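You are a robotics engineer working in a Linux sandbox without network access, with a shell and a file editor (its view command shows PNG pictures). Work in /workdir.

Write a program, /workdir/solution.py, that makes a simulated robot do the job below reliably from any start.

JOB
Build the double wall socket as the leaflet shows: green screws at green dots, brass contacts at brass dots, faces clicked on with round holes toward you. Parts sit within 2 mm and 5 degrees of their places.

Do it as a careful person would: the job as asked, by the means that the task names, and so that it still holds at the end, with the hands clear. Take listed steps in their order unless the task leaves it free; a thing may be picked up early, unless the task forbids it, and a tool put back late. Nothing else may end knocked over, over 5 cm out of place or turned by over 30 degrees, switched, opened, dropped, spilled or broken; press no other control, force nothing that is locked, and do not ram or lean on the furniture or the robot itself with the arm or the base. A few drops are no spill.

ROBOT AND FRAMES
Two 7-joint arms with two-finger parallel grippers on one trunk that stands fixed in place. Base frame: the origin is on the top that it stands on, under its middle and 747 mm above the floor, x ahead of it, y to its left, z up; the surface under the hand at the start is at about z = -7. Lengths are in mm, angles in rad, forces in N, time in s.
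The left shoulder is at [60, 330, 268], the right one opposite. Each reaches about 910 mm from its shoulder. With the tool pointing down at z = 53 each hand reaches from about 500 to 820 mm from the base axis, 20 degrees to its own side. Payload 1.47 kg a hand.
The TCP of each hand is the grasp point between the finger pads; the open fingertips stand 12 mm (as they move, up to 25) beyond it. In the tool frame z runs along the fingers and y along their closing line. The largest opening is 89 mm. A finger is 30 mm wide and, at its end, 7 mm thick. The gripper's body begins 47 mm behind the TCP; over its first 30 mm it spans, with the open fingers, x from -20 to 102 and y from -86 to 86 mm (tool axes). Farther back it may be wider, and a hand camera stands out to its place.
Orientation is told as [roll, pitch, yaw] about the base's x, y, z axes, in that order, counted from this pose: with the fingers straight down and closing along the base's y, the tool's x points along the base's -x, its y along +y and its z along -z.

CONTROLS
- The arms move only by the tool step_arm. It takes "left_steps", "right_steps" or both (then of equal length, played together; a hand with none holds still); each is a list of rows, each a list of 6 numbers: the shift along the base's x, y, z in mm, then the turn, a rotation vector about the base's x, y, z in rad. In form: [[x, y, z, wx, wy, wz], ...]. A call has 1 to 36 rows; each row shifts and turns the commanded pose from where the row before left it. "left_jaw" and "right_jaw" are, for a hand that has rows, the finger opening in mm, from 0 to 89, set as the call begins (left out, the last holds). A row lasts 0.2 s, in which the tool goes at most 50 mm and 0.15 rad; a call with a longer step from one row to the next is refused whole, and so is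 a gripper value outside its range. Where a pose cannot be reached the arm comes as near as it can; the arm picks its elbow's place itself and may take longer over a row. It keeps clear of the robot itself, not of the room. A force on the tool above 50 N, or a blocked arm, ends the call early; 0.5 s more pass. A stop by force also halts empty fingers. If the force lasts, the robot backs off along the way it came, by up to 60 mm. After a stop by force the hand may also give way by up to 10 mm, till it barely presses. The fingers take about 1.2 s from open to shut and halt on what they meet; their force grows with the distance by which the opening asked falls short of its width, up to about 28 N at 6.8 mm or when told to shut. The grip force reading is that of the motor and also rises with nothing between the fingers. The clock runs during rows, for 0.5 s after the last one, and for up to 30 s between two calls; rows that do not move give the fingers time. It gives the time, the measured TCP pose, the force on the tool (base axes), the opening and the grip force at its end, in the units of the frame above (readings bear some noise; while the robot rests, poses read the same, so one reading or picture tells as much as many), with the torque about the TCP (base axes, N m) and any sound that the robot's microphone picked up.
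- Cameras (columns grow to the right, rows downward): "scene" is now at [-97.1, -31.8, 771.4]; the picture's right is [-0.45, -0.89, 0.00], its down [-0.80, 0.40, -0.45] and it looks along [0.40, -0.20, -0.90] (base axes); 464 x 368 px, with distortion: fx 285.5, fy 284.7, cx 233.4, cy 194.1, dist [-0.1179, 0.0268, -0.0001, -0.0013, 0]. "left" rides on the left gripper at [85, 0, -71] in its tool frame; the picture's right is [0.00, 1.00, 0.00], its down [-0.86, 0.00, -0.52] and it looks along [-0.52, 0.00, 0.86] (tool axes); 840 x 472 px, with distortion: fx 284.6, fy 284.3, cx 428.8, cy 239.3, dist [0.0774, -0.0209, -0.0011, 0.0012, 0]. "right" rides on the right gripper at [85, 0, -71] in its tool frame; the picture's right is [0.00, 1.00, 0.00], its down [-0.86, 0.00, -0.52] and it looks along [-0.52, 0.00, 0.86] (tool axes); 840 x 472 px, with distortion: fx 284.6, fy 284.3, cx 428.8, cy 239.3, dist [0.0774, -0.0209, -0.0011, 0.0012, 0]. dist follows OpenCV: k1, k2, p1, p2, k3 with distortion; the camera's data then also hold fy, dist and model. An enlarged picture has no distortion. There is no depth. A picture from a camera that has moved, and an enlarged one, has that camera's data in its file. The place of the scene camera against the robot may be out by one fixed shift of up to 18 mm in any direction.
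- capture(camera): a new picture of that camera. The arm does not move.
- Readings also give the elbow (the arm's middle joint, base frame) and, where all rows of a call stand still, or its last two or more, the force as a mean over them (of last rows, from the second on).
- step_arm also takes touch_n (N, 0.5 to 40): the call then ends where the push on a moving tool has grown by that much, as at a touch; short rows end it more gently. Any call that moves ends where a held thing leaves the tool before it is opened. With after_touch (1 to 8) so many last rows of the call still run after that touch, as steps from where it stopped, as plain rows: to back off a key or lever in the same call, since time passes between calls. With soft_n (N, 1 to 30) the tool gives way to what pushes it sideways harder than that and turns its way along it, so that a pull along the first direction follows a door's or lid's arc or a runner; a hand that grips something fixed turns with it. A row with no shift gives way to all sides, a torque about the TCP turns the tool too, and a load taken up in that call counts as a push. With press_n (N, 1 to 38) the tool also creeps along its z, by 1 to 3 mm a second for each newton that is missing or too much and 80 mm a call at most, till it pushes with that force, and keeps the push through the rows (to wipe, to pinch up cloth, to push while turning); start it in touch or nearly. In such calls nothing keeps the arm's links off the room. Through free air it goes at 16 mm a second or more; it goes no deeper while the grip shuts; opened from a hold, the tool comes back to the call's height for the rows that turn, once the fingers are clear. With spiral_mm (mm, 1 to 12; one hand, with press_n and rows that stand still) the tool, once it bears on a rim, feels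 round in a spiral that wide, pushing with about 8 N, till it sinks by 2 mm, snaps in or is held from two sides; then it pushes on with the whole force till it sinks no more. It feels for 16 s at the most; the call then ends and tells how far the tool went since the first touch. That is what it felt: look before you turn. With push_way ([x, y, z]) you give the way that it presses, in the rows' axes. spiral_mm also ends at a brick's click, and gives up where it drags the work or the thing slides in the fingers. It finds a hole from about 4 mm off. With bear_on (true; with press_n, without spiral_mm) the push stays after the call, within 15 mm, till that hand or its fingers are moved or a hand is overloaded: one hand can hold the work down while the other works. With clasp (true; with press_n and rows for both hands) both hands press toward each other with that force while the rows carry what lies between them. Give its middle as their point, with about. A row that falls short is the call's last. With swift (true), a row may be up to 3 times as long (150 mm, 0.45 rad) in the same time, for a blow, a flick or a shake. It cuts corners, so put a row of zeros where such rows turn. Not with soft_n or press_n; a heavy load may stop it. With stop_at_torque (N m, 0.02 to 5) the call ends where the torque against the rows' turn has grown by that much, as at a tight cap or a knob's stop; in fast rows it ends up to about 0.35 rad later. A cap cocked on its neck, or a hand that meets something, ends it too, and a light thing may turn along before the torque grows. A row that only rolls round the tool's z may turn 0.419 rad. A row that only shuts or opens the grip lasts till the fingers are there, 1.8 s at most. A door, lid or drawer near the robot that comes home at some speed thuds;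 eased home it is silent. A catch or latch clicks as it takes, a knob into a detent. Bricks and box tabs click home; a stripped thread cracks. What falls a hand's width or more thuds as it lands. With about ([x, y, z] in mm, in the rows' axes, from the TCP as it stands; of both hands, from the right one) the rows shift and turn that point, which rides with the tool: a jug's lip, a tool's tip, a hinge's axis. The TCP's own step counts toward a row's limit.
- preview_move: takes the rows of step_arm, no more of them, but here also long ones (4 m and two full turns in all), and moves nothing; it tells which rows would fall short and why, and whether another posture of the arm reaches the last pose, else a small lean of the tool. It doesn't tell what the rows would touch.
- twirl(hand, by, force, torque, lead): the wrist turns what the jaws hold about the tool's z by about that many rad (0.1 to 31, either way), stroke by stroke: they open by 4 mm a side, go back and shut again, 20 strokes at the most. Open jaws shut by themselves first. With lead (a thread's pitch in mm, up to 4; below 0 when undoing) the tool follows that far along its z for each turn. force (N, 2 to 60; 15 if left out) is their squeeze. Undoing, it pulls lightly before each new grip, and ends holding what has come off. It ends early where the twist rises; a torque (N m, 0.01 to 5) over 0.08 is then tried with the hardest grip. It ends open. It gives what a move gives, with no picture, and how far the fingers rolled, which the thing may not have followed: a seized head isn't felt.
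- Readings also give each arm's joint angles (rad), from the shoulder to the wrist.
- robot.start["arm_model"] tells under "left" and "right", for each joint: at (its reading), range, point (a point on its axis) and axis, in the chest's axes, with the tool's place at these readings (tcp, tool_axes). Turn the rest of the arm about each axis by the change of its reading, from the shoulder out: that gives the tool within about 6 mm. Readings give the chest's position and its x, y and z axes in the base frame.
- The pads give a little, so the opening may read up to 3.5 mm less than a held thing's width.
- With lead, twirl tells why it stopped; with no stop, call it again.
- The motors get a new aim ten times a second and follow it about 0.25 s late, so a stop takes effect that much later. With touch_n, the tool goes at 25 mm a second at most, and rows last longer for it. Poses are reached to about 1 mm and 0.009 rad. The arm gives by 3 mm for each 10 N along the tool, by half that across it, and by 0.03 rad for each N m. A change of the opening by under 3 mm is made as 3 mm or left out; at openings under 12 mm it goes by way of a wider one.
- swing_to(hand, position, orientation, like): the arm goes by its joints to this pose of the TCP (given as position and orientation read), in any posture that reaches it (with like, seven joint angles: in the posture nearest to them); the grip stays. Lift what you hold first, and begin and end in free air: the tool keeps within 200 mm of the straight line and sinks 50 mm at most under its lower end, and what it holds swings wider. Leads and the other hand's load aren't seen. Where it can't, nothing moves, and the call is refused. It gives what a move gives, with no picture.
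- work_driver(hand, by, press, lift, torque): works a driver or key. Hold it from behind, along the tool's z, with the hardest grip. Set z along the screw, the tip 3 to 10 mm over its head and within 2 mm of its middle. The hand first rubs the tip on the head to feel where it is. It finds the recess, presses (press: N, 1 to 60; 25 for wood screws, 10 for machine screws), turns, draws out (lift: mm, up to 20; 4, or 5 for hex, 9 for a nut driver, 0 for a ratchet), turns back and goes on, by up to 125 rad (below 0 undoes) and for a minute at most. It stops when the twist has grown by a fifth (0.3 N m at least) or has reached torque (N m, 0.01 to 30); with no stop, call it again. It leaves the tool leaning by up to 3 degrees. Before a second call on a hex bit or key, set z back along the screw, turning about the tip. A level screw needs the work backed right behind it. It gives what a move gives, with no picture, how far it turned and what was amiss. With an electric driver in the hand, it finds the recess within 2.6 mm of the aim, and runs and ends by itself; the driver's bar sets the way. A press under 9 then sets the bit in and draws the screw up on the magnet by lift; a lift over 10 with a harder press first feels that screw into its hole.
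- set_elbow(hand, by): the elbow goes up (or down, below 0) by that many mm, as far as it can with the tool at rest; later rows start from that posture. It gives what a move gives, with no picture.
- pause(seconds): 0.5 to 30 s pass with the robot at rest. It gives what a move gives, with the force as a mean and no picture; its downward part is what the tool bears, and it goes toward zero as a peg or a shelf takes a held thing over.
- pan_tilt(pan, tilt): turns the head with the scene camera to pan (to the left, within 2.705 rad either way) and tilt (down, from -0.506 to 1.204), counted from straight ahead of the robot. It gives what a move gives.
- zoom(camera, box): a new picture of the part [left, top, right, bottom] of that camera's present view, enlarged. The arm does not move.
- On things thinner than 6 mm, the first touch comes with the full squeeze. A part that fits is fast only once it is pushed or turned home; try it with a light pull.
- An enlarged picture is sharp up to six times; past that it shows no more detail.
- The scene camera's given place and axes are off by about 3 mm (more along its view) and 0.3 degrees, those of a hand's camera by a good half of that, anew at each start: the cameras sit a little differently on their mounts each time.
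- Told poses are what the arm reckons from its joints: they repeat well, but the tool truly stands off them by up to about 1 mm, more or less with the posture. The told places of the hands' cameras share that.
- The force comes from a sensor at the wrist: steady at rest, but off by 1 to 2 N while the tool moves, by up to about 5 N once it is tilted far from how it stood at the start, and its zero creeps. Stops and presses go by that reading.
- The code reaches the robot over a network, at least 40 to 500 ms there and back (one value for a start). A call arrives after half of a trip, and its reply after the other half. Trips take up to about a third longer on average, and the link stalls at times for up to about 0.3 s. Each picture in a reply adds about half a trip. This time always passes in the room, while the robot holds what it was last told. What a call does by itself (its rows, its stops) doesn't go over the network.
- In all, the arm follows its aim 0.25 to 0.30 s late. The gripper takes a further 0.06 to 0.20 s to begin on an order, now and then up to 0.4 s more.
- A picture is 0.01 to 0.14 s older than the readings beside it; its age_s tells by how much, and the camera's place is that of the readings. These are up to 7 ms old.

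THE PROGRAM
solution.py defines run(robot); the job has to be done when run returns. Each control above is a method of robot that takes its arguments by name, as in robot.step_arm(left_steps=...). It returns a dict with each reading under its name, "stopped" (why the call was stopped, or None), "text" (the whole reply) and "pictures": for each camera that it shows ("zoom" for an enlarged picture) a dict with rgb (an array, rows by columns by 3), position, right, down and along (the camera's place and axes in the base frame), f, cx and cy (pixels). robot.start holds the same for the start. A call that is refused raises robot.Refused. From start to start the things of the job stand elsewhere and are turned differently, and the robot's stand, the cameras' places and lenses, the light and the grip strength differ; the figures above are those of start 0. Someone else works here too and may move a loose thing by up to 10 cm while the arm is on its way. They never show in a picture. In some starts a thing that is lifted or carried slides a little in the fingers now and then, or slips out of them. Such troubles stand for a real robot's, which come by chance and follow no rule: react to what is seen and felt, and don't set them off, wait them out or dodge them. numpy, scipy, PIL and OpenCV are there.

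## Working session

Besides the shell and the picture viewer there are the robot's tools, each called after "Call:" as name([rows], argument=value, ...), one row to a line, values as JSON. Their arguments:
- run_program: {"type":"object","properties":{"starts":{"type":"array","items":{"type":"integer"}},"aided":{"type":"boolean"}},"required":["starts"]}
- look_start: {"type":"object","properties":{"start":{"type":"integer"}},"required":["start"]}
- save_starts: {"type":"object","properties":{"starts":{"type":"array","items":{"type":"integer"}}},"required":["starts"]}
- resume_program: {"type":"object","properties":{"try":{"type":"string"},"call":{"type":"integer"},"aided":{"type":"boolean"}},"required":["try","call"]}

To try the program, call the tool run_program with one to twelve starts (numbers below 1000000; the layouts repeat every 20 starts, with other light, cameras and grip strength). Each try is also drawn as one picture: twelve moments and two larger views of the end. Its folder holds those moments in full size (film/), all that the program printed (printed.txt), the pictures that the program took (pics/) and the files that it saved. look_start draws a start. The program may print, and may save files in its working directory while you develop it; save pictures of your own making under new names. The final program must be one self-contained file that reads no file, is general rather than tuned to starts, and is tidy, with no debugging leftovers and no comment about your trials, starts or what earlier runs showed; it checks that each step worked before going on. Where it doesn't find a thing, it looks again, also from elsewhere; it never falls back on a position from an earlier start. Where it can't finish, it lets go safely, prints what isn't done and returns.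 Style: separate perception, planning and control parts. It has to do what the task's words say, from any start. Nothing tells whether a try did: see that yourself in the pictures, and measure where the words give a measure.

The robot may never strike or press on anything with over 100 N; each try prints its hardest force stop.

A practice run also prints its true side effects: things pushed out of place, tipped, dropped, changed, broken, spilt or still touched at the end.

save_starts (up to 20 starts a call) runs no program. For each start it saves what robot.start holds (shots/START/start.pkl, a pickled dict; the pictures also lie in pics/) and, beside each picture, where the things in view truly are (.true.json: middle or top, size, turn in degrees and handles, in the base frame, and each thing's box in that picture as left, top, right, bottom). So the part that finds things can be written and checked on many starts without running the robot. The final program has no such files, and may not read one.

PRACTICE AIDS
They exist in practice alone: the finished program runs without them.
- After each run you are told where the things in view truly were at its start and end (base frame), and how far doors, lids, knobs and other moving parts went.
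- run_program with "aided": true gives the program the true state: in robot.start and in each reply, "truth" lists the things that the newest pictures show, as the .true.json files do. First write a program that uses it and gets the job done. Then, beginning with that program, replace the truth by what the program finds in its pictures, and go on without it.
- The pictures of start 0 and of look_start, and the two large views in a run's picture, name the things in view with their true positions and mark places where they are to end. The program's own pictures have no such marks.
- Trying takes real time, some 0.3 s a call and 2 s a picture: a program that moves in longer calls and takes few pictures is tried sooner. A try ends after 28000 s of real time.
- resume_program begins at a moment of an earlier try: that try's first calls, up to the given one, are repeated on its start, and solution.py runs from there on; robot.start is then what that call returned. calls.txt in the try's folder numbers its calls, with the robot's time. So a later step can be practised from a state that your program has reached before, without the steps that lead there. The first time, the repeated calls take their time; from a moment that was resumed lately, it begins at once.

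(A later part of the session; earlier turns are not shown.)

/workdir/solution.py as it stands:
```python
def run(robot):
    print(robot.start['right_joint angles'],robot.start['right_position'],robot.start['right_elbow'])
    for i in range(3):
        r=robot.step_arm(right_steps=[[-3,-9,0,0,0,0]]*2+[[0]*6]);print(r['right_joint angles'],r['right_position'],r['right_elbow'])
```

```bash
cd /workdir/dev; cat src/70_job.py
```

```text
# ======================================================================================================================
# The job
# ======================================================================================================================

# From where the left hand looks over the table: x, y and yaw. The right hand's are their mirror images.
STATIONS = [(340, 60, 0), (270, 90, PI), (380, 400, PI), (440, 330, PI / 2)]

# How far a guessed pose may be out, along and about x, y and z.
ANYHOW = (5, 5, 3, 0.14, 0.14, 0.1)
FALLEN = (2.5, 2.5, 2.5, 0.2, 0.2, 0.1)
ROUGH = (4, 4, 1, 0.03, 0.03, 0.1)
CLOSE = (2.5, 2.5, 1.5, 0.03, 0.03, 0.04)
SURVEYED = (2.5, 2.5, 1.5, 0.002, 0.002, 0.03)
MEASURED = (1, 1, 0.3, 0.002, 0.002, 0.007)
IN_SEAT = (0.6, 0.6, 0.08, 0.002, 0.002, 0.01)
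OFF_SEAT = (2, 2, 3, 0.06, 0.1, 0.04)
IN_GRIP = (1.0, 0.4, 0.15, 0.002, 0.002, 0.005)
SLID = (4, 0.4, 3, 0.004, 0.2, 0.005)
HELD_OUT = (1.2, 1.2, 1.2, 0.012, 0.012, 0.012)


class Scout:
    """Finds and measures things with the hands' cameras and keeps the bench up to date."""
    SURE, LIKELY = 1.5, 1.0  # a find with the first merit ends a search; one with less than the second is passed over

    def __init__(self, team, bench):
        self.team, self.bench = team, bench
        self.rejected = []  # the guessed things of the present search that came to nothing

    def survey(self):
        """Looks over the table from all stations."""
        self.rejected = []
        for hand in list(self.team.chains):
            for x, y, yaw in STATIONS:
                arm = self.team.use(hand)
                arm.open_wide()
                if arm.travel(tool_pose((x, arm.side * y, HIGH - 20), arm.side * yaw)):
                    if not arm.calibrated:
                        arm.calibrate()
                    self.look_round()

    def circle(self, point):
        """Takes the camera to three sides of a point, in turn, looks round from each and gives the picture."""
        self.rejected = []
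        arm = self.team.arm
        arm.open_wide()
        above = np.r_[point[:2], self.bench.table + 170]
        for yaw in yaw_and_lean(arm.aim)[0] + np.array([0, 2.1, -2.1]):
            goals = (tool_pose(above, yaw + turn) @ pose((back, 0, 0)) for back in (0, 90) for turn in TURNS[:3])
            if any(reach_cost(self.bench, arm.chain, goal) < CRAMPED and arm.travel(goal) for goal in goals):
                yield self.look_round()

    def search_near(self, point):
        """Looks round a point until nothing is missing."""
        for _ in self.circle(point) if self.bench.missing() else ():
            if not self.bench.missing():
                return

    def recover(self, kind):
        """Searches for a part that has been moved or has fallen anyhow."""
        loss, finds = self.bench.losses[kind], []
        for view in self.circle(loss.point):
            self.look_into_seat(self.bench.to_do()[0], loss.point)
            if kind not in self.bench.missing():
                return
            finds = sorted([*finds, *self.comb(view, kind, loss)], key=lambda find: -find[0])
            if finds and finds[0][0] > self.SURE:
                break
        for _, thing in finds[:1]:
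            self.bench.things.append(thing)
            loss.finds.append(thing.middle)

    def look_into_seat(self, step, point):
        """Adds a step's part if it has fallen from a point into its seat."""
        thing = Thing(step.kind, seat_pose(self.bench, step))
        if step.kind in self.bench.missing() and level_gap(point, thing.middle) < 40:
            view = self.team.arm.close_up(self.bench.jig.corners, 4)
            self.measure_work(view)
            thing.pose = seat_pose(self.bench, step)
            if recognise(view, step.kind, [Guess(thing.pose, IN_SEAT)], None, self.bench.round(thing), known=True):
                self.bench.things.append(thing)

    def comb(self, view, kind, loss):
        """The things in view that may be a lost part, each after its merit.

        What floats, reaches into other things or has been found in vain before has less.
        """
        groups = self.trawl(kind, loss.point, [0] if kind is PLATE else (0, 25, -25, 50, -50))
        for centre in sorted(self.bench.strays(view), key=lambda place: level_gap(place, loss.point))[:4]:
            groups += self.trawl(kind, centre) if level_gap(centre, loss.point) > 60 else []
        for centre in ring(loss.point, 125)[::3]:
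            groups += self.trawl(kind, centre) if all(score < 0.6 for score, _ in groups) else []
        for score, places in sorted(groups, key=lambda group: -group[0])[:6]:
            thing = Thing(kind, places[0])
            merit = self.identify(thing, [Guess(place, FALLEN, 8) for place in places], known=True, screened=False)
            merit += score - 0.3 * ramp(abs(self.bench.clearance(thing)), 2, 8)
            if merit > self.LIKELY and not self.is_known(thing):
                yield merit - 0.15 * sum(level_gap(find, thing.middle) < 15 for find in loss.finds), thing

    def trawl(self, kind, centre, pitches=(0,)):
        """For the places round a centre that look most like a part of this kind, a score and how it may lie there."""
        view = self.team.arm.close_up(centre[None], 75)
        bodies = [thing.body for thing in self.bench.things if thing.plan_gap(centre) < 120]
        rolls = (-20, 0, 20) if kind is PLATE else range(0, 360, 30)
        found = Trawl(view, kind, centre, bodies).catch(np.radians(rolls), np.radians(pitches))
        return [(score, places) for score, places in clusters(view, kind.shape, found)[:8]
                if self.may_lie(view, Thing(kind, places[0]))
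                and view.sees(apply(places[0], kind.shape.corners), self.bench.tall_bodies()).mean() > 0.9]

    def look_round(self):
        """Takes a picture, adds the missing things that lie upright in it, and returns it."""
        view = self.team.arm.view()
        self.bench.note_surroundings(view)
        for kind in KIT:
            for guesses in self.sightings(view, kind) if kind in self.bench.missing() else ():
                thing = Thing(kind, guesses[0].pose)
                if kind in self.bench.missing() and self.may_lie(view, thing):
                    found = self.identify(thing, guesses, known=False) and not self.is_known(thing)
                    (self.bench.things if found else self.rejected).append(thing)
        return view

    def sightings(self, view, kind):
        """For each place that is worth a closer look, the guesses at how a thing of this kind lies there."""
        if kind in CONTACTS:
            return [[Guess(tray.pose @ pose((0, y, 0)), CLOSE, 2)] for tray in self.bench.all_of(TRAY) for y in TRAY_SLOTS]
        if kind is PLATE:
            return [[Guess(place, ANYHOW, 16)] for place in spot(view, kind, self.bench.table + 14)]
        return [[Guess(turned(kind.shape, place, UP * yaw), ROUGH, 7 if kind is JIG else 3)
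                 for yaw in ((0, PI) if kind.mark else (0,))] for place in spot(view, kind, self.bench.table)
                if all(other.plan_gap(origin(place)) > 0 for other in self.bench.things)]

    def may_lie(self, view, thing):
        """Whether a guessed thing is in plain view and on the table, and is neither known nor rejected twice."""
        middle = thing.middle
        return (view.sees(thing.corners).mean() > 0.9 and not self.is_known(thing)
                and sum(other.kind is thing.kind and level_gap(other.middle, middle) < 20 for other in self.rejected) < 2
                and all(level_gap(middle, chain.base) > 85 for chain in self.team.chains.values())
                and self.bench.tall_distance([middle])[0] > 0
                and self.bench.room()(middle[None])[0] > -thing.kind.shape.radius - 70)

    def is_known(self, thing):
        return any(other.kind.shape is thing.kind.shape and level_gap(other.middle, thing.middle) < 8
                   and np.abs(np.diag(inverse(other.pose) @ thing.pose)).min() > 0.8 for other in self.bench.things)

    def identify(self, thing, guesses, known, screened=True):
        """Measures a thing in an enlarged picture; tells how well its lines and colour show, or 0 if it isn't there."""
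        view = self.team.arm.close_up(thing.corners, 3 * guesses[0].spread[0])
        floor = self.bench.floor_under(thing)
        fit = recognise(view, thing.kind, guesses, floor, self.bench.round(thing) if screened else [], known)
        if fit is None:
            return 0.0
        self.bench.put(thing, fit.pose)
        if thing.kind in CONTACTS and abs(thing.corners[:, 2].min() - floor) > 0.5:
            self.bench.ground(thing, origin(view.camera))
        own, bare = [tone_share(view, tone, *thing.body, []) for tone in (thing.kind.proof, "table")]
        return fit.support + 0.3 * (own - bare)

    def confirm(self, thing):
        """Measures a loose thing anew; one that is no longer there is forgotten."""
        tray = self.bench.tray_under(thing)
        if tray:
            self.identify(tray, [Guess(tray.pose, ROUGH, 2)], known=True)
        if not self.identify(thing, [Guess(thing.pose, CLOSE, 2), Guess(thing.pose, ANYHOW, 5)], known=True):
            self.bench.lose(thing)
            raise Setback(f"a {thing.kind.name} is no longer where it was")

    def measure_grip(self, view, thing, grip):
        """The pose in the tool frame of a held thing, which may have slid between the pads."""
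        tool = self.team.arm.tool
        fit = fit_either(view, thing.kind.shape, *[Guess(tool @ grip, spread, axes=tool) for spread in (IN_GRIP, SLID)])
        if fit.support < 0.38 * thing.kind.clarity:
            raise Setback(f"the {thing.kind.name} isn't seen in the fingers")
        return inverse(tool) @ fit.pose

    def measure_offered(self, thing):
        """Measures with the idle hand's camera what the other hand holds out to it."""
        giver, view = self.team.arm, self.team.idle.close_up(thing.corners, 6)
        fit = fit_pose(view, thing.kind.shape, Guess(thing.pose, HELD_OUT), [(finger_shape(giver.opening), giver.tool)])
        if fit.support > 0.38 * thing.kind.clarity:
            thing.pose = fit.pose

    def measure_work(self, view):
        """Measures the jig, which is bolted down level, and the parts that are built in as far as they show."""
        jig = self.bench.jig
        for spread in [MEASURED] if self.bench.built_in() else [SURVEYED, MEASURED]:
            guess = Guess(flat_pose(origin(jig.pose), yaw_of(jig.pose)), spread)
            fit = fit_pose(view, JIG.shape, guess, self.bench.round(jig), 120)
            if fit.support > 0.3:
                self.bench.put(jig, fit.pose)
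        for thing in self.bench.built_in():
            fit = fit_pose(view, thing.kind.shape, Guess(thing.pose, IN_SEAT), self.bench.round(thing), 45)
            if fit.support > 0.45 and fit.count > 60:
                thing.pose = fit.pose

    def misfit(self, thing, step):
        """Measures a part that has been let go at its seat; tells what is wrong with how it sits, if anything is."""
        view = self.team.arm.close_up(self.bench.jig.corners, 4)
        thing.pose = seat_pose(self.bench, step)
        self.measure_work(view)
        seat = seat_pose(self.bench, step)
        fit = fit_either(view, thing.kind.shape, Guess(seat, IN_SEAT), Guess(raised(seat, 3), OFF_SEAT), self.bench.round(thing))
        if fit.support < 0.48 * thing.kind.clarity:
            self.bench.lose(thing)
            raise Setback(f"the {thing.kind.name} isn't seen in its seat")
        thing.pose = fit.pose
        offset = twist_of(inverse(self.bench.jig.pose @ pose(step.seat)) @ fit.pose)
        aside, high, angle = np.linalg.norm(offset[:2]), offset[2], np.degrees(np.linalg.norm(offset[3:]))
        if aside > 1.9 or high > 1.2 or angle > 3:
            return f"the {thing.kind.name} sits {aside:.1f} mm aside, {high:.1f} mm high and {angle:.1f} degrees askew"
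        return None


class Handler:
    """Takes, carries and places parts with the hand that is at work."""
    # Where a part catches, it is aimed this far aside, in turn.
    ASIDE = [(0, 0), (0, 0), (-0.8, 0), (0.8, 0), (0, 0.7), (0, -0.7), (-1.7, 0), (1.7, 0)]

    def __init__(self, team, bench, scout):
        self.team, self.bench, self.scout = team, bench, scout
        self.held = self.grip = self.width = None  # a thing, its pose in the tool frame and its width between the pads
        self.source = None  # a pose in which this hand can put it down

    def take(self, move):
        arm, thing, grasp = self.team.use(move.hand), move.thing, move.grasp
        planned = thing.pose
        self.bench.misses.append((move.hand, grasp.tool))
        arm.set_jaw(grasp.opening)
        if not arm.travel(backed_off(grasp.tool, HEADROOM), then=[grasp.tool, raised(grasp.tool, HEADROOM)]):
            raise Setback(f"the {arm.hand} hand finds no way to a {thing.kind.name}")
        self.scout.confirm(thing)
        if np.any(np.greater(gap(planned, thing.pose), (9, 0.15))):
            raise Setback(f"a {thing.kind.name} lies otherwise than planned for")
        pinch = apply(grasp.tool, (0, 0, 20))
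        tool = flat_pose(apply(thing.pose @ inverse(planned), pinch), turn_between(planned, thing.pose)[2])
        tool = tool @ shifted(grasp.tool, -pinch)
        arm.settle(backed_off(tool, HEADROOM - 4))
        if not self.close_on(arm, tool, replace(grasp, tool=inverse(planned) @ grasp.tool)):
            self.bench.lose(thing)
            raise Setback(f"the fingers have missed a {thing.kind.name}")
        self.held, self.source = thing, thing.pose
        self.bench.losses.pop(thing.kind, None)
        arm.follow([raised(tool, rise) for rise in (6, 18, HEADROOM)])

    def close_on(self, arm, tool, grasp):
        """Moves on to a tool pose and shuts the fingers in a grasp given in a part's frame; tells whether they hold it."""
        arm.feel((drawn_back(tool, 8), 5), (tool, 1), force=3)
        if apply(inverse(arm.tool), origin(tool))[2] > 3.5:
            raise Setback(f"the {arm.hand} hand's fingers don't get round a part")
        arm.set_jaw(0)
        if abs(arm.opening - grasp.width) > 2.5:
            arm.set_jaw(grasp.opening)
            return False
        self.grip, self.width = shifted(inverse(grasp.tool), origin(inverse(arm.tool) @ tool) * [1, 0, 1]), grasp.width
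        return True

    def hand_over(self, move):
        """Passes the held part to the other hand. Whichever hand is empty after that goes back to its side."""
        giver, taker, thing, grasp = self.team.arm, self.team.idle, self.held, move.relay.grasp
        tool = move.relay.meeting @ inverse(self.grip)
        if not giver.travel(tool, apply(self.grip, thing.kind.shape.corners), [drawn_back(tool, STAND_OFF)]):
            raise Setback(f"the {giver.hand} hand finds no way to the other")
        with suppress(Setback):
            self.look_at_held()
        tool, self.bench.aloft = thing.pose @ grasp.tool, [thing.body]
        try:
            taker.set_jaw(grasp.opening)
            if not taker.travel(drawn_back(tool, STAND_OFF), then=[tool]):
                raise Setback(f"the {taker.hand} hand finds no way to the other")
            taker.follow([drawn_back(tool, 44)], 15)
            self.scout.measure_offered(thing)
            tool = thing.pose @ grasp.tool
            taker.settle(drawn_back(tool, 40))
            if not self.close_on(taker, tool, grasp):
                raise Setback(f"the {thing.kind.name} hasn't been handed over")
            self.team.swap()
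            self.source = move.targets[0]
            giver.set_jaw(move.grasp.opening)
        finally:
            self.part_hands()

    def part_hands(self):
        idle = self.team.idle
        try:
            idle.follow([drawn_back(idle.aim, distance) for distance in (5, 15, 40, STAND_OFF)])
            idle.park()
        finally:
            self.bench.aloft = []

    def look_at_held(self, *others):
        """Measures how the held thing sits, in a picture that holds these other things too."""
        arm = self.team.arm
        self.held.pose = arm.tool @ self.grip
        view = arm.close_up(np.vstack([thing.corners for thing in (self.held, *others)]), 4)
        self.grip = self.scout.measure_grip(view, self.held, self.grip)
        self.held.pose = arm.tool @ self.grip
        return view

    def carry_over(self, targets):
        """Brings the held thing over the first of these poses to which there is a way, and returns that."""
        arm, corners = self.team.arm, self.held.kind.shape.corners
        for target in targets:
            tool = target @ inverse(self.grip)
            rise = self.bench.table + HEADROOM - apply(target, corners)[:, 2].min()
            if arm.travel(raised(tool, rise), apply(self.grip, corners), [tool]):
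                return target
        raise Setback(f"there is no way for a {self.held.kind.name} to its place")

    def lay_down(self, targets):
        arm = self.team.arm
        target = self.carry_over(targets)
        with suppress(Setback):
            self.look_at_held()
        tool = target @ inverse(self.grip)
        arm.feel((raised(tool, 40), 5), (raised(tool, 7), 3), (raised(tool, -7), 0.7), force=3)
        if arm.tool[2, 3] > tool[2, 3] + 7:
            arm.follow([raised(tool, HEADROOM)])
            self.bench.empty[:, level_gap(self.bench.grid, origin(target)) < self.held.kind.shape.radius] = False
            raise Setback("a spot that seemed free is taken")
        self.let_go()

    def insert(self, step):
        """Lowers the held part into its seat. Where it catches, it is eased on, or else lifted and aimed anew."""
        arm, handling = self.team.arm, step.kind.handling
        self.carry_over([seat_pose(self.bench, step)])
        hover = arm.aim[2, 3]
        for aside in self.ASIDE:
            self.scout.measure_work(self.look_at_held(self.bench.jig))
            tool = seat_pose(self.bench, step) @ pose((*aside, 0)) @ inverse(self.grip)
            arm.settle(at_height(tool, hover - 4))
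            arm.feel((at_height(tool, hover - 7), 1.5), (raised(tool, handling.release), 1), force=3)
            arm.press(8, tool[2, 3] + handling.guided)
            if arm.tool[2, 3] < tool[2, 3] + handling.guided:
                self.let_go()
                return
            arm.follow([at_height(arm.aim, hover)], 8)
        raise Setback(f"the {step.kind.name} doesn't go into its seat")

    def let_go(self):
        arm = self.team.arm
        self.held.pose, self.held = arm.tool @ self.grip, None
        arm.set_jaw(arm.opening + 5)
        self.withdraw()

    def withdraw(self):
        arm = self.team.arm
        rise = self.bench.table + (OVERVIEW if arm.aim[2, 2] < -0.98 else HEADROOM + 20) - arm.aim[2, 3]
        if rise > 0:
            arm.follow([backed_off(arm.aim, share * rise) for share in (0.05, 0.15, 0.4, 1)])

    def stand_over(self, seat):
        """Takes the empty hand over a seat; tells whether it got there."""
        above = np.r_[origin(seat)[:2], self.bench.table + OVERVIEW]
        return any(self.team.arm.travel(tool_pose(above, yaw_of(seat) + turn)) for turn in (0, PI))

    def press_on(self, thing, force):
        """Presses on the middle of a part with the fingertips."""
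        arm = self.team.arm
        arm.set_jaw(14 if thing.kind in (FACE, BACK) else 0)
        top = apply(thing.pose, (0, 0, thing.kind.shape.corners[:, 2].max()))
        tool = shifted(arm.aim, top + UP * tip_reach(arm.opening) - origin(arm.aim))
        arm.follow([raised(tool, 8)])
        arm.feel((raised(tool, -22), 1))
        arm.press(force)
        arm.follow([raised(tool, 0), raised(tool, 4)], 6)
        self.withdraw()

    def free_hand(self):
        """After a setback: lifts the hand clear of the work and lays down what it still holds."""
        arm, thing = self.team.arm, self.held
        arm.wait()
        if thing:
            thing.pose = arm.tool @ self.grip
            if arm.opening < max(2, self.width - 4):
                self.bench.lose(thing)
                self.held = None
        with suppress(Setback):
            self.withdraw()
        if self.held:
            spots = free_spots(self.bench, self.team.chains, thing)
            targets = resting_places(self.bench, thing.kind.shape, nearest_rest(thing.kind.shape, self.source), spots)
            ends = within_reach(self.bench, arm.chain, self.grip, self.width, targets)
            self.lay_down([*[place for _, place in ends], self.source])

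    def leave(self):
        """Lets go of what is still held, on whatever is under it if need be, and takes the hand away."""
        arm = self.team.arm
        for _ in range(3):
            with suppress(Setback):
                self.free_hand()
                break
        if self.held:
            with suppress(Setback):
                arm.feel((at_height(arm.aim, self.bench.table + 20), 3))
            self.let_go()
        arm.park()


class Builder:
    """Takes the leaflet's steps one by one and tries each again until it has worked."""
    TRIES = 30  # for each step
    REPEATS = 9  # of one and the same setback

    def __init__(self, robot):
        self.bench = Bench()
        self.team = Team(robot, self.bench)
        self.scout = Scout(self.team, self.bench)
        self.handler = Handler(self.team, self.bench, self.scout)

    def build(self):
        self.team.rise()
        self.scout.survey()
        while self.bench.to_do():
            self.install(self.bench.to_do()[0])

    def install(self, step):
        upset = self.bench.snapped = False
        self.bench.misses.clear()
        setbacks = Counter()
        for _ in range(self.TRIES):
            try:
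                if upset:
                    self.handler.free_hand()
                upset = False
                if self.attempt(step):
                    return
            except Setback as setback:
                print(f"Setback: {setback}.")
                upset = True
                setbacks[str(setback)] += 1
                if max(setbacks.values()) > self.REPEATS:
                    break
        raise Setback(f"a {step.kind.name} could not be built in")

    def attempt(self, step):
        """Builds a part in, or lays it where that can be done next; tells whether it is in."""
        for kind in (JIG, *self.bench.losses, step.kind):
            self.find(kind)
        seat, things = seat_pose(self.bench, step), self.choice(step.kind)
        for thing in things:
            if not thing.kind.mark and thing.pose[:3, 0] @ seat[:3, 0] < 0:
                thing.pose = thing.pose @ HALF_TURN
            if lies_in(thing, seat) and self.handler.stand_over(seat) and self.secure(thing, step):
                return True
        moves = [move for thing in things for move in fitting_moves(self.bench, self.team.chains, thing, seat)]
        for move in moves:
            move.cost += miss_cost(self.bench, move.hand, move.grasp.tool)
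        move = min(moves, key=lambda move: move.cost, default=None)
        if move is None or move.cost > 5:
            self.stage(things, seat)
            return False
        self.handler.take(move)
        self.handler.insert(step)
        return self.secure(move.thing, step)

    def choice(self, kind):
        """The parts of a kind that may come next: first one that lies on the jig, then one that has been found again."""
        things = self.bench.loose(kind)
        on_jig = [thing for thing in things if self.bench.jig.plan_gap(thing.corners) < 0]
        return on_jig or (things[-1:] if kind in self.bench.losses else things)

    def find(self, kind):
        """Looks until all parts of a kind are known: where one was lost, under the wall plate, then everywhere."""
        if kind in self.bench.missing() and kind in self.bench.losses:
            self.scout.recover(kind)
        if kind not in (JIG, PLATE):
            self.clear_plate()
        if kind in self.bench.missing():
            self.bench.forget_loose()
            self.scout.survey()
        for tray in self.bench.all_of(TRAY) if kind in CONTACTS and kind in self.bench.missing() else ():
            self.scout.search_near(tray.middle)
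        if kind in self.bench.missing():
            raise Setback(f"a {kind.name} isn't found")

    def clear_plate(self):
        """Lays the wall plate aside if it is over or next to another part, or may hide one."""
        for plate in self.bench.loose(PLATE):
            crowds = any(plate.plan_gap(thing.corners) < 15 for thing in self.bench.things if thing is not plate)
            if crowds or (self.bench.missing() and plate.corners[:, 2].max() > self.bench.table + 10):
                source = plate.middle
                self.stage([plate], self.bench.jig.pose @ pose(STEPS[-1].seat))
                self.scout.search_near(source)

    def stage(self, things, seat):
        """Lays one of these parts on a free spot."""
        move = next(filter(None, (staging_move(self.bench, self.team.chains, thing, seat) for thing in things)), None)
        if move is None:
            self.bench.lose(things[0])
            raise Setback(f"there is no way to take a {things[0].kind.name}")
        self.handler.take(move)
        if move.relay:
            self.handler.hand_over(move)
        self.handler.lay_down(move.targets)
        self.bench.misses.clear()

    def secure(self, thing, step):
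        """Clicks a face on and pushes a part that hangs home lightly; tells whether the part then sits in its seat."""
        if thing.kind in (FACE, PLATE):
            self.handler.press_on(thing, 46 if thing.kind is FACE else 20)
        misfit = self.scout.misfit(thing, step)
        if thing.kind is FACE:
            misfit = None if self.bench.snapped else "the face hasn't clicked"
        elif misfit and lies_in(thing, seat_pose(self.bench, step)):
            self.handler.press_on(thing, 10)
            misfit = self.scout.misfit(thing, step)
        if misfit:
            print(f"Setback: {misfit}.")
        else:
            thing.step = step
            self.bench.losses.pop(thing.kind, None)
        return not misfit


def run(robot):
    builder = Builder(robot)
    try:
        builder.build()
        print("The double wall socket is built.")
    except (Setback, robot.Refused) as trouble:
        print(f"Stopped: {trouble}. Not built in: {', '.join(step.kind.name for step in builder.bench.to_do())}.")
    with suppress(Setback, robot.Refused):
        builder.handler.leave()
```

```bash
cd /workdir/dev; ls; cat x_log.py x_slip.py build.py; cat lib.py
```

```text
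base.py
build.py
dims.py
e.py
ed.py
emu.py
emu1.py
emu1_0.pkl
emu1_1.pkl
emu2.py
emu2_0.txt
emu2_1.txt
ends.py
fake.py
fing.py
hunt.pkl
hunt.py
hunt2.pkl
hunt2.py
ins.py
kin.py
lay.py
lg.sh
lib.py
list.py
lq.sh
ls.sh
mc.py
mc1.txt
mc2.txt
metro_fixed.pkl
mont.py
plan_all.py
plan_t.py
pr.pkl
pr.py
pr2.pkl
pr2.py
pr3.py
pr4.py
pr5.py
pr6.py
rect.py
src
src_029
src_035
src_036
src_037
st_120_449.pkl
st_121_372.pkl
st_122_600.pkl
st_123_336.pkl
st_127_508.pkl
sup.py
t.py
t1.py
t_dims.py
t_find.py
t_held.py
t_seat.py
t_tone.py
x_collect.py
x_drop.py
x_log.py
x_probe.py
x_probe2.py
x_slip.py
xb.py
zb.py
zst.py
# ---- development logging (not part of the final program)
import pickle,time,traceback,sys
np.set_printoptions(precision=2,suppress=True,linewidth=200)
_T={};_L=None;_S={'t':0,'n':0,'v':0,'depth':0,'truth':[]};_views=[]
def _six(T): return np.r_[origin(T),np.degrees(Rotation.from_matrix(T[:3,:3]).as_euler('xyz'))].round(2).tolist()
def _log(*a):
    print(f"{_S['n']:4d} {_S['t']:6.1f} v{_S['v']-1:<3d}"+' '*_S['depth'],*a,file=_L,flush=True)
def _fmt(x):
    if isinstance(x,np.ndarray): return str(_six(x) if x.shape==(4,4) else x.round(1) if x.size<8 else x.shape)
    if isinstance(x,Thing): return f'{x.kind.name}@{_six(x.pose)}'
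    if isinstance(x,Kind): return x.name
    if isinstance(x,Step): return f'{x.kind.name}{x.seat}'
    if isinstance(x,Move): return f'{x.hand} {_fmt(x.thing)} tool{_six(x.grasp.tool@DOWN)} w{x.grasp.width} o{x.grasp.opening} c{x.cost:.2f} {"RELAY"+str(x.relay.grasp.width) if x.relay else ""}->{_six(x.targets[0])}'
    if isinstance(x,Fit): return f'fit{_six(x.pose)} s{x.support:.2f} n{x.count}'
    if isinstance(x,(View,list,tuple,Arm,Grasp)): return '.'
    return str(x)
def _wrap(cls,name,after=None):
    f=getattr(cls,name)
    def g(self,*a,**k):
        _log(f'>{name}',*map(_fmt,a));_S['depth']+=1
        try: r=f(self,*a,**k)
        except Setback as e: _log(f'!{name}',e);raise
        finally: _S['depth']-=1
        if r is not None or after: _log(f'<{name}',_fmt(r),after(self,*a) if after else '')
        return r
    setattr(cls,name,g)
for _n in('install','stage','secure'): _wrap(Builder,_n)
for _n in('take','hand_over','lay_down','insert','let_go','press_on','free_hand'): _wrap(Handler,_n)
_rel=lambda b,t:_six(inverse(b.jig.pose@pose(t.step.seat if t.step else (0,0,0)))@t.pose)
_wrap(Scout,'misfit',lambda s,t,st:f'{t.kind.name} rel {_six(inverse(s.bench.jig.pose@pose(st.seat))@t.pose)}')
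for _n in('search_near','look_round'): _wrap(Scout,_n)
_rc0=Scout.recover;Scout.recover=lambda s,k,p:_rc0(s,k);_wrap(Scout,'recover',lambda s,k,p:' '.join(map(_fmt,s.bench.loose(k))));_rc1=Scout.recover;Scout.recover=lambda s,k:_rc1(s,k,s.bench.losses[k].point)
_wrap(Scout,'identify',lambda s,t,*a:_fmt(t))
_wrap(Scout,'confirm',lambda s,t:_fmt(t)+f' table {s.bench.table:.1f}')
_wrap(Scout,'survey',lambda s,*a:f'table {s.bench.table:.1f} missing {[k.name for k in s.bench.missing()]} leaflets {[_six(p)[:2] for p in s.bench.leaflets]}\n'+'\n'.join('        '+_fmt(t) for t in s.bench.things))
_wrap(Scout,'measure_work',lambda s,*a:f'jig {_six(s.bench.jig.pose)} '+' '.join(f'{t.kind.name[:4]}{_rel(s.bench,t)[:2]}' for t in sorted(s.bench.built_in(),key=lambda t:STEPS.index(t.step))))
_wrap(Scout,'measure_grip');_wrap(Scout,'measure_offered',lambda s,t:_fmt(t));_wrap(Handler,'close_on',lambda s,a,*k:f'F {a.force} o {a.opening}')
_st=lambda s,*a:f'tool {_six(s.tool@DOWN)} off {origin(s.tool)-origin(s.aim)} F {s.force} o {s.opening}'
for _n in('feel','settle','swing'): _wrap(Arm,_n,_st)
for _n in('travel',): _wrap(Arm,_n)
_ap0=Router.approaches
def _ap(self,goal):
    for p,q in _ap0(self,goal):
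        _log('APPROACH',len(p),q);yield p,q
Router.approaches=_ap
_wrap(Arm,'calibrate',lambda s:_six(s.correction))
_fit0=fit_pose
def fit_pose(view,shape,guess,*a,**k):
    r=_fit0(view,shape,guess,*a,**k)
    _log('  fit',next((q.name for q in KIT if q.shape is shape),'fingers'),_fmt(r),'d',np.round(_six(inverse(guess.pose)@r.pose),1));return r
_lr0=likeness
def likeness(view,kind,fit,bodies,known):
    r=_lr0(view,kind,fit,bodies,known)
    if fit.support>.3: _log('  looks',kind.name,round(r,1),known,f's{fit.support:.2f} n{fit.count}',' '.join(f'{t}:{tone_share(view,t,kind.shape,fit.pose,bodies):.2f}' for t in(kind.tone,kind.proof,'table')),f'mark {mark_evidence(view,kind,fit.pose):.2f}')
    return r
_v0=Arm.view
def _view(self,box=None):
    v=_v0(self,box);_S['v']+=1
    _views.append(dict(hand=self.hand,jpg=cv2.imencode('.jpg',v.rgb.astype(np.uint8),[1,96,cv2.IMWRITE_JPEG_SAMPLING_FACTOR,cv2.IMWRITE_JPEG_SAMPLING_FACTOR_444])[1],camera=v.camera,f=v.focal,c=v.centre,tool=self.tool,opening=self.opening,truth=_S['truth'],table=self.bench.table,leaflets=list(self.bench.leaflets),things=[(t.kind.name,t.pose,STEPS.index(t.step) if t.step else None) for t in self.bench.things]))
    return v
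Arm.view=_view
class _Spy:
    def __init__(s,r): s._r=r;s.start=r.start;s.Refused=r.Refused
    def __getattr__(s,n):
        def f(**k):
            _S['n']+=1;t0=time.time()
            try: r=getattr(s._r,n)(**k)
            except s.Refused as e: _log('REFUSED',n,e);raise
            _T[n]=_T.get(n,0)+time.time()-t0
            _S['t']=r.get('time_s',_S['t']);_S['truth']=r.get('truth',[])
            if r.get('stopped') and 'as was asked' not in r['stopped']: _log('STOP',r['stopped'])
            if r.get('heard'): _log('HEARD',r['heard'])
            if n=='preview_move' and 'short' in r['text']: _log('PREVIEW',r['text'][:300])
            if n=='step_arm' and sys._getframe(2).f_code.co_name=='press':
                h='left' if 'left_steps' in k else 'right';_log('   p',r[h+'_position'],r[h+'_ft_force'])
            return r
        return f
_run0=run
Builder.TRIES=24;Builder.REPEATS=6
def run(robot):
    global _L
    _L=open('log.txt','w');t=time.time();c=time.process_time()
    try: _run0(_Spy(robot))
    except Exception: traceback.print_exc(file=_L);print(traceback.format_exc()[-500:])
    print(f"calls {_S['n']} views {_S['v']} real {time.time()-t:.0f} cpu {time.process_time()-c:.0f}")
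    _log(_T)
    pickle.dump(_views,open('views.pkl','wb'))
# ---- stress harness: lets parts fall on their way (development only)
_H={'on':False,'n':0,'rng':None}
_co0=Handler.carry_over
def _co(self,targets):
    _H['on']=_H['n']<9 and _H['rng'].random()<.42
    try: return _co0(self,targets)
    finally: _H['on']=False
Handler.carry_over=_co
_fo0=Arm.follow
def _fo(self,path,step=35.,turn_step=.14):
    if not _H['on']: return _fo0(self,path,step,turn_step)
    _H['on']=False;_H['n']+=1;r=_H['rng']
    P=[t for a,b in zip([self.aim,*path],path) for t in line(a,b,step,turn_step)];k=r.integers(1,len(P)+1)
    self.step(P[:k]);self.step((P[k:]+P[-1:]*3)[:3],**{self.hand+'_jaw':float(min(89,self.opening+16))});self.wait();self.set_jaw(0)
    _log('SLIP');raise Setback(f'test drop {_H["n"]}')
Arm.follow=_fo
_run1=run
def run(robot):
    _H['rng']=np.random.default_rng(int(abs(robot.start['left_position'][0]*10+robot.start['pictures']['scene']['position'][0]*1000)))
    import builtins;p=builtins.print
    globals()['print']=lambda *a,**k: None if 'file' not in k and str(a[0]).startswith('Setback') else p(*a,**k)
    _run1(robot)
"""usage: build.py [extra files...]  -> /workdir/solution.py = src/*.py + extras"""
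import glob,sys
s=''.join(open(f).read() for f in sorted(glob.glob('/workdir/dev/src/*.py'))).rstrip()+'\n'
for f in sys.argv[1:]: s+='\n\n'+open(f).read()
open('/workdir/solution.py','w').write(s)
import glob,pickle,sys,time
for _f in sorted(glob.glob('/workdir/dev/src/*.py')): exec(compile(open(_f).read(),_f,'exec'))
np.set_printoptions(precision=2,suppress=True,linewidth=170)
def overlay(view,items,screens=(),zoom=1,crop=None,gain=1):
    im=np.clip(view.rgb[...,::-1]*gain,0,255).astype(np.uint8);off=np.zeros(2)
    if crop:
        uv=view.project(apply(items[0][1],items[0][0].corners));c=(uv.min(0)+uv.max(0))/2;zoom=min(np.array(crop)/(np.ptp(uv,axis=0)+20));off=np.array(crop)/2-c*zoom
    im=cv2.warpAffine(im,np.c_[np.eye(2)*zoom,off],crop or (int(im.shape[1]*zoom),int(im.shape[0]*zoom)),flags=cv2.INTER_CUBIC)
    for (sh,T),col in zip(items,itertools.cycle([(0,0,255),(0,255,0),(255,0,255),(0,255,255)])):
        P=apply(T,sh.edges[0]);P=P[view.sees(P,[*screens,*items])]
        for p in view.project(P)*zoom+off: cv2.circle(im,(int(p[0]*16),int(p[1]*16)),12,col,-1,cv2.LINE_AA,4)
    return im
def grid(ims,cols,out):
    ims=list(ims)
    while len(ims)%cols: ims.append(ims[0]*0)
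    cv2.imwrite('/workdir/view/'+out,np.vstack([np.hstack(ims[i:i+cols]) for i in range(0,len(ims),cols)]))
def six(T): return np.r_[origin(T),np.degrees(Rotation.from_matrix(T[:3,:3]).as_euler('xyz'))]
def V(d):
    return View(dict(rgb=cv2.imdecode(d['jpg'],1),f=d['f'],cx=d['c'][0],cy=d['c'][1]),d['camera'],[(finger_shape(d['opening']),d['tool'])])
def bgr(v,size=None):
    im=v.rgb[...,::-1].astype(np.uint8);return cv2.resize(im,size,interpolation=cv2.INTER_AREA) if size else im.copy()
KINDS={k.name:k for k in KIT}
def load(run):
    return pickle.load(open(sorted(glob.glob(f'/workdir/runs/*{run}/views.pkl'))[-1],'rb'))
def bench_of(o,i=-1):
    b=Bench();d=o[i];b.table=d['table'];b.things=[Thing(KINDS[n],p,STEPS[s] if type(s) is int else None) for n,p,s in d['things']]
    for e in o[:i%len(o)+1]:
        if e['f']<400 and e['tool'][2,3]>120: b.note_surroundings(V(e))
    return b
_st=pickle.load(open('/workdir/shots/0/start.pkl','rb'));CH={h:Chain(_st,h) for h in('left','right')}
def show(o,i,size=(840,475),things=None,gain=1):
    d=o[i];v=V(d);th=things if things is not None else [(KINDS[n].shape,p) for n,p,s in o[min(i+1,len(o)-1)]['things']]
    im=cv2.resize(overlay(v,th,gain=gain),size,interpolation=cv2.INTER_AREA);cv2.putText(im,str(i),(5,20),0,.7,(0,255,255),2);return im
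def drops():
    out=[]
    for r in sorted(glob.glob('/workdir/runs/019_*')):
        o=pickle.load(open(r+'/views.pkl','rb'))
        for d in pickle.load(open(r+'/drops.pkl','rb')): out.append(dict(d,o=o,run=r[-2:]))
    return out
```

```bash
cd /workdir/dev; sed -n '/^class Bench/,/^class Trawl/p' src/30_find.py | head -190; cat zst.py; cat zb.py; cat t.py
```

```text
class Bench:
    """What is known of the table and the things on it."""
    CORNERS = (-150, -900), (800, 900)
    LEVELS = (0, 10, 20)  # heights over the table at which empty space is mapped

    def __init__(self):
        self.table = -6.0  # a first guess, until the jig has been measured
        self.leaflets, self.things = [], []
        self.losses = {}  # for a kind, the loss of one of its parts, until that has been taken again
        self.misses = []  # the (hand, tool pose) of the grasps that have lately led to nothing
        self.aloft = []  # the (shape, pose) of what one hand holds out to the other
        self.snapped = False  # whether something has been heard to snap in the present step
        self.grid = level_grid(*self.CORNERS, CELL)
        self.empty = np.zeros((len(self.LEVELS), *self.grid.shape[:2]), bool)

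    def all_of(self, kind):
        return [thing for thing in self.things if thing.kind is kind]

    def loose(self, kind):
        return [thing for thing in self.all_of(kind) if not thing.step]

    def built_in(self):
        return [thing for thing in self.things if thing.step]

    def missing(self):
        return [kind for kind, count in KIT.items() if len(self.all_of(kind)) < count]

    def to_do(self):
        return [step for step in STEPS if all(thing.step is not step for thing in self.things)]

    @property
    def jig(self):
        return self.all_of(JIG)[0]

    def tray_under(self, thing):
        return next((tray for tray in self.all_of(TRAY) if thing.kind in CONTACTS and tray.plan_gap(thing.middle) < 0), None)

    def floor_under(self, thing):
        """The height that a thing most likely rests at. The jig has none: it is what tells the table's height."""
        tray = self.tray_under(thing)
        return tray.pose[2, 3] if tray else None if thing.kind is JIG else self.table

    def round(self, thing, reach=60.0):
        """The (shape, pose) of the other things round a thing."""
        return [other.body for other in self.things
                if other is not thing and level_gap(other.middle, thing.middle) < reach + other.kind.shape.radius]

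    def put(self, thing, place):
        """Gives a thing a new pose; what lies in the jig or the tray goes along."""
        change = place @ inverse(thing.pose)
        for other in [other for other in self.things if self.tray_under(other) is thing or other.step and thing.kind is JIG]:
            other.pose = change @ other.pose
        thing.pose = place
        if thing.kind is JIG:
            self.table = apply(place, (0, 0, JIG.shape.corners[:, 2].min()))[2]

    def clearance(self, thing, shift=0.0):
        """How far a shifted thing is from the table and the other things; negative where it reaches into them."""
        points = thing.skin + shift
        gaps = [shape.distance(apply(inverse(place), points)).min() for shape, place in self.round(thing)]
        return min([points[:, 2].min() - self.table, *gaps])

    def ground(self, thing, eye):
        """Slides a thing along the line of sight until it rests on what is known to be under it, if that is near."""
        step = unit(eye - thing.middle) * 0.5
        count = next((count for count in range(-10, 60) if self.clearance(thing, count * step) > -0.5), 0)
        if count > -10:
            thing.pose = shifted(thing.pose, count * step)

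    def lose(self, thing):
        self.things.remove(thing)
        self.losses.setdefault(thing.kind, Loss(np.r_[thing.middle[:2], self.table]))

    def forget_loose(self):
        self.things = self.all_of(JIG) + self.built_in()

    def tall_bodies(self):
        """The leaflets, the wall that runs behind them square to the jig, and what is held aloft."""
        bodies = [(LEAFLET, place) for place in self.leaflets]
        for jig in self.all_of(JIG) if bodies else ():
            behind = max(apply(inverse(jig.pose) @ place, LEAFLET.corners)[:, 0].max() for place in self.leaflets)
            bodies.append((WALL, jig.pose @ pose((behind, 0, 0))))
        return bodies + self.aloft

    def tall_distance(self, points):
        """Each point's distance from the tall bodies."""
        distances = [shape.distance(apply(inverse(place), points)) for shape, place in self.tall_bodies()]
        return np.min([np.full(len(points), 1000.0), *distances], axis=0)

    def beneath(self, view):
        """The mask of the cells that a camera looks down on steeply."""
        return level_gap(self.grid, origin(view.camera)) < 1.2 * (view.camera[2, 3] - self.table)

    def note_surroundings(self, view):
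        """Maps the space through which this picture shows the table, and keeps the leaflets that don't stand in it."""
        for empty, level in zip(self.empty, self.LEVELS):
            empty |= self.beneath(view) & (view.tone("table", self.grid + UP * (self.table + level)) > 0.7)
        self.leaflets += [place for place in find_leaflets(view, self.table)
                          if all(gap(place, known)[0] > 25 for known in self.leaflets)]
        room, footprint = self.room(), level_grid((40, -150), (180, 160), 20).reshape(-1, 3)
        self.leaflets = [place for place in self.leaflets if np.mean(room(apply(place, footprint)) > 0) < 0.15]

    def strays(self, view):
        """The places where this picture shows something unknown, of a part's size, on what has been bare table."""
        points = self.grid + UP * self.table
        covered = self.beneath(view) & (distance_from(~self.empty.all(0)) * CELL > 12) & (view.tone("table", points) < 0.3)
        covered[covered] = view.sees(points[covered], [*[thing.body for thing in self.things], *self.tall_bodies()])
        covered = cv2.morphologyEx(covered.astype(np.uint8), cv2.MORPH_OPEN, np.ones((3, 3)))
        *_, stats, middles = cv2.connectedComponentsWithStats(covered)
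        return [np.r_[self.CORNERS[0] + middle * CELL, self.table]
                for cells, middle in zip(stats[:, cv2.CC_STAT_AREA], middles) if 40 < cells < 3500]

    def room(self):
        """A function that gives for points their level distance from all that isn't bare table; negative on that."""
        bare = self.empty.all(0)
        distances = (distance_from(~bare) - distance_from(bare)) * CELL
        return lambda points: look_up(distances, (points[None, :, :2] - self.CORNERS[0]) / CELL)[0]

import re,glob,sys,numpy as np
for f in sorted(glob.glob('/workdir/runs/*/log.txt')):
    r=f.split('/')[-2]
    if not any(r.startswith(a) for a in sys.argv[1:]): continue
    jz=None;g=None;ctx=None;out=[];hand=''
    for l in open(f):
        m=re.search(r'>take (\w)',l)
        if m: hand=m.group(1);ctx=None
        m=re.search(r'<measure_work None jig \[([^\]]*)\]',l)
        if m: jz=float(m.group(1).split(',')[2])
        m=re.search(r'<measure_grip \[([^\]]*)\]',l)
        if m: g=float(m.group(1).split(',')[2])
        m=re.search(r'>insert ([a-z ]+)\(([^)]*)\)',l)
        if m: ctx=('i',m.group(1),float(m.group(2).split(',')[2]))
        m=re.search(r'>press_on ([a-z ]+)@',l)
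        if m: ctx=('p',m.group(1),0)
        if '>lay_down' in l: ctx=None
        m=re.search(r'<feel (\w+) tool \[([^\]]*)\]',l)
        if m and ctx:
            z=float(m.group(2).split(',')[2])
            if ctx[0]=='i': out.append(f"{hand}:{ctx[1][:4]}{z-g-jz-ctx[2]:.1f}{'*' if m.group(1)=='True' else ''}")
            elif ctx[1]=='face': out.append(f"P{z-25.27-jz-33.11:.1f}")
            elif ctx[1]=='wall plate': out.append(f"PP{z-24.57-jz-31.5:.1f}")
    print(r,' '.join(out))
import re,glob,sys,json,numpy as np
H={'socket bracket':20.4,'socket back':15.82,'socket face':18.46}
A=[]
for f in sorted(glob.glob('/workdir/runs/*/log.txt')):
    r=f.split('/')[-2]
    if not any(r.startswith(a) for a in sys.argv[1:]): continue
    try: T=json.load(open(f"/workdir/shots/{r.split('start')[1]}/pics/000_scene.true.json"))['things']
    except Exception: continue
    v=np.array([x for t in T if t['name'] in H for x in (t['foot_top_z'][0],t['centre'][2]-H[t['name']]/2,t['foot_top_z'][1]-H[t['name']])]);tz=(v.max()+v.min())/2
    out={'l':[],'r':[]};hand='l';cal=[]
    for l in open(f):
        m=re.search(r'>take (\w)',l)
        if m: hand=m.group(1)
        m=re.search(r'<measure_work None jig \[([^\]]*)\]',l)
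        if m: out[hand].append(float(m.group(1).split(',')[2])-12-tz)
        m=re.search(r'<survey None table (\S+)',l)
        if m: cal.append(round(float(m.group(1))-tz,1))
    print(r,f'{tz:.1f} survey {cal[0]}',*[f'{h} {np.mean(x):.1f}±{np.std(x):.1f}' for h,x in out.items() if x]);A+=[np.mean(x) for x in out.values() if x]
print(np.mean(A),np.std(A))
from lib import *
import re
for r,call in(('128',772),('129',621),('130',385),('131',821),('135',159)):
    o=load('037_start'+r);L=open(f'/workdir/runs/037_start{r}/log.txt').read();i=int(re.search(rf'\n *{call} .* v(\d+)',L).group(1))+1
    b=bench_of(o,min(i,len(o)-1));st=b.to_do()[0];th=max(b.loose(st.kind),key=lambda t:tilt_of(t.pose));t=time.time()
    m=staging_move(b,CH,th,seat_pose(b,st))
    print(r,f'{time.time()-t:.0f}s',six(th.pose).round(),m and (m.hand,six(m.grasp.tool@DOWN).round(),m.grasp.width,round(m.cost,1),six(m.targets[0]).round(),m.relay and (six(m.relay.meeting).round(),six(m.relay.grasp.tool@DOWN).round(),m.relay.grasp.width,m.relay.grasp.opening)))
```

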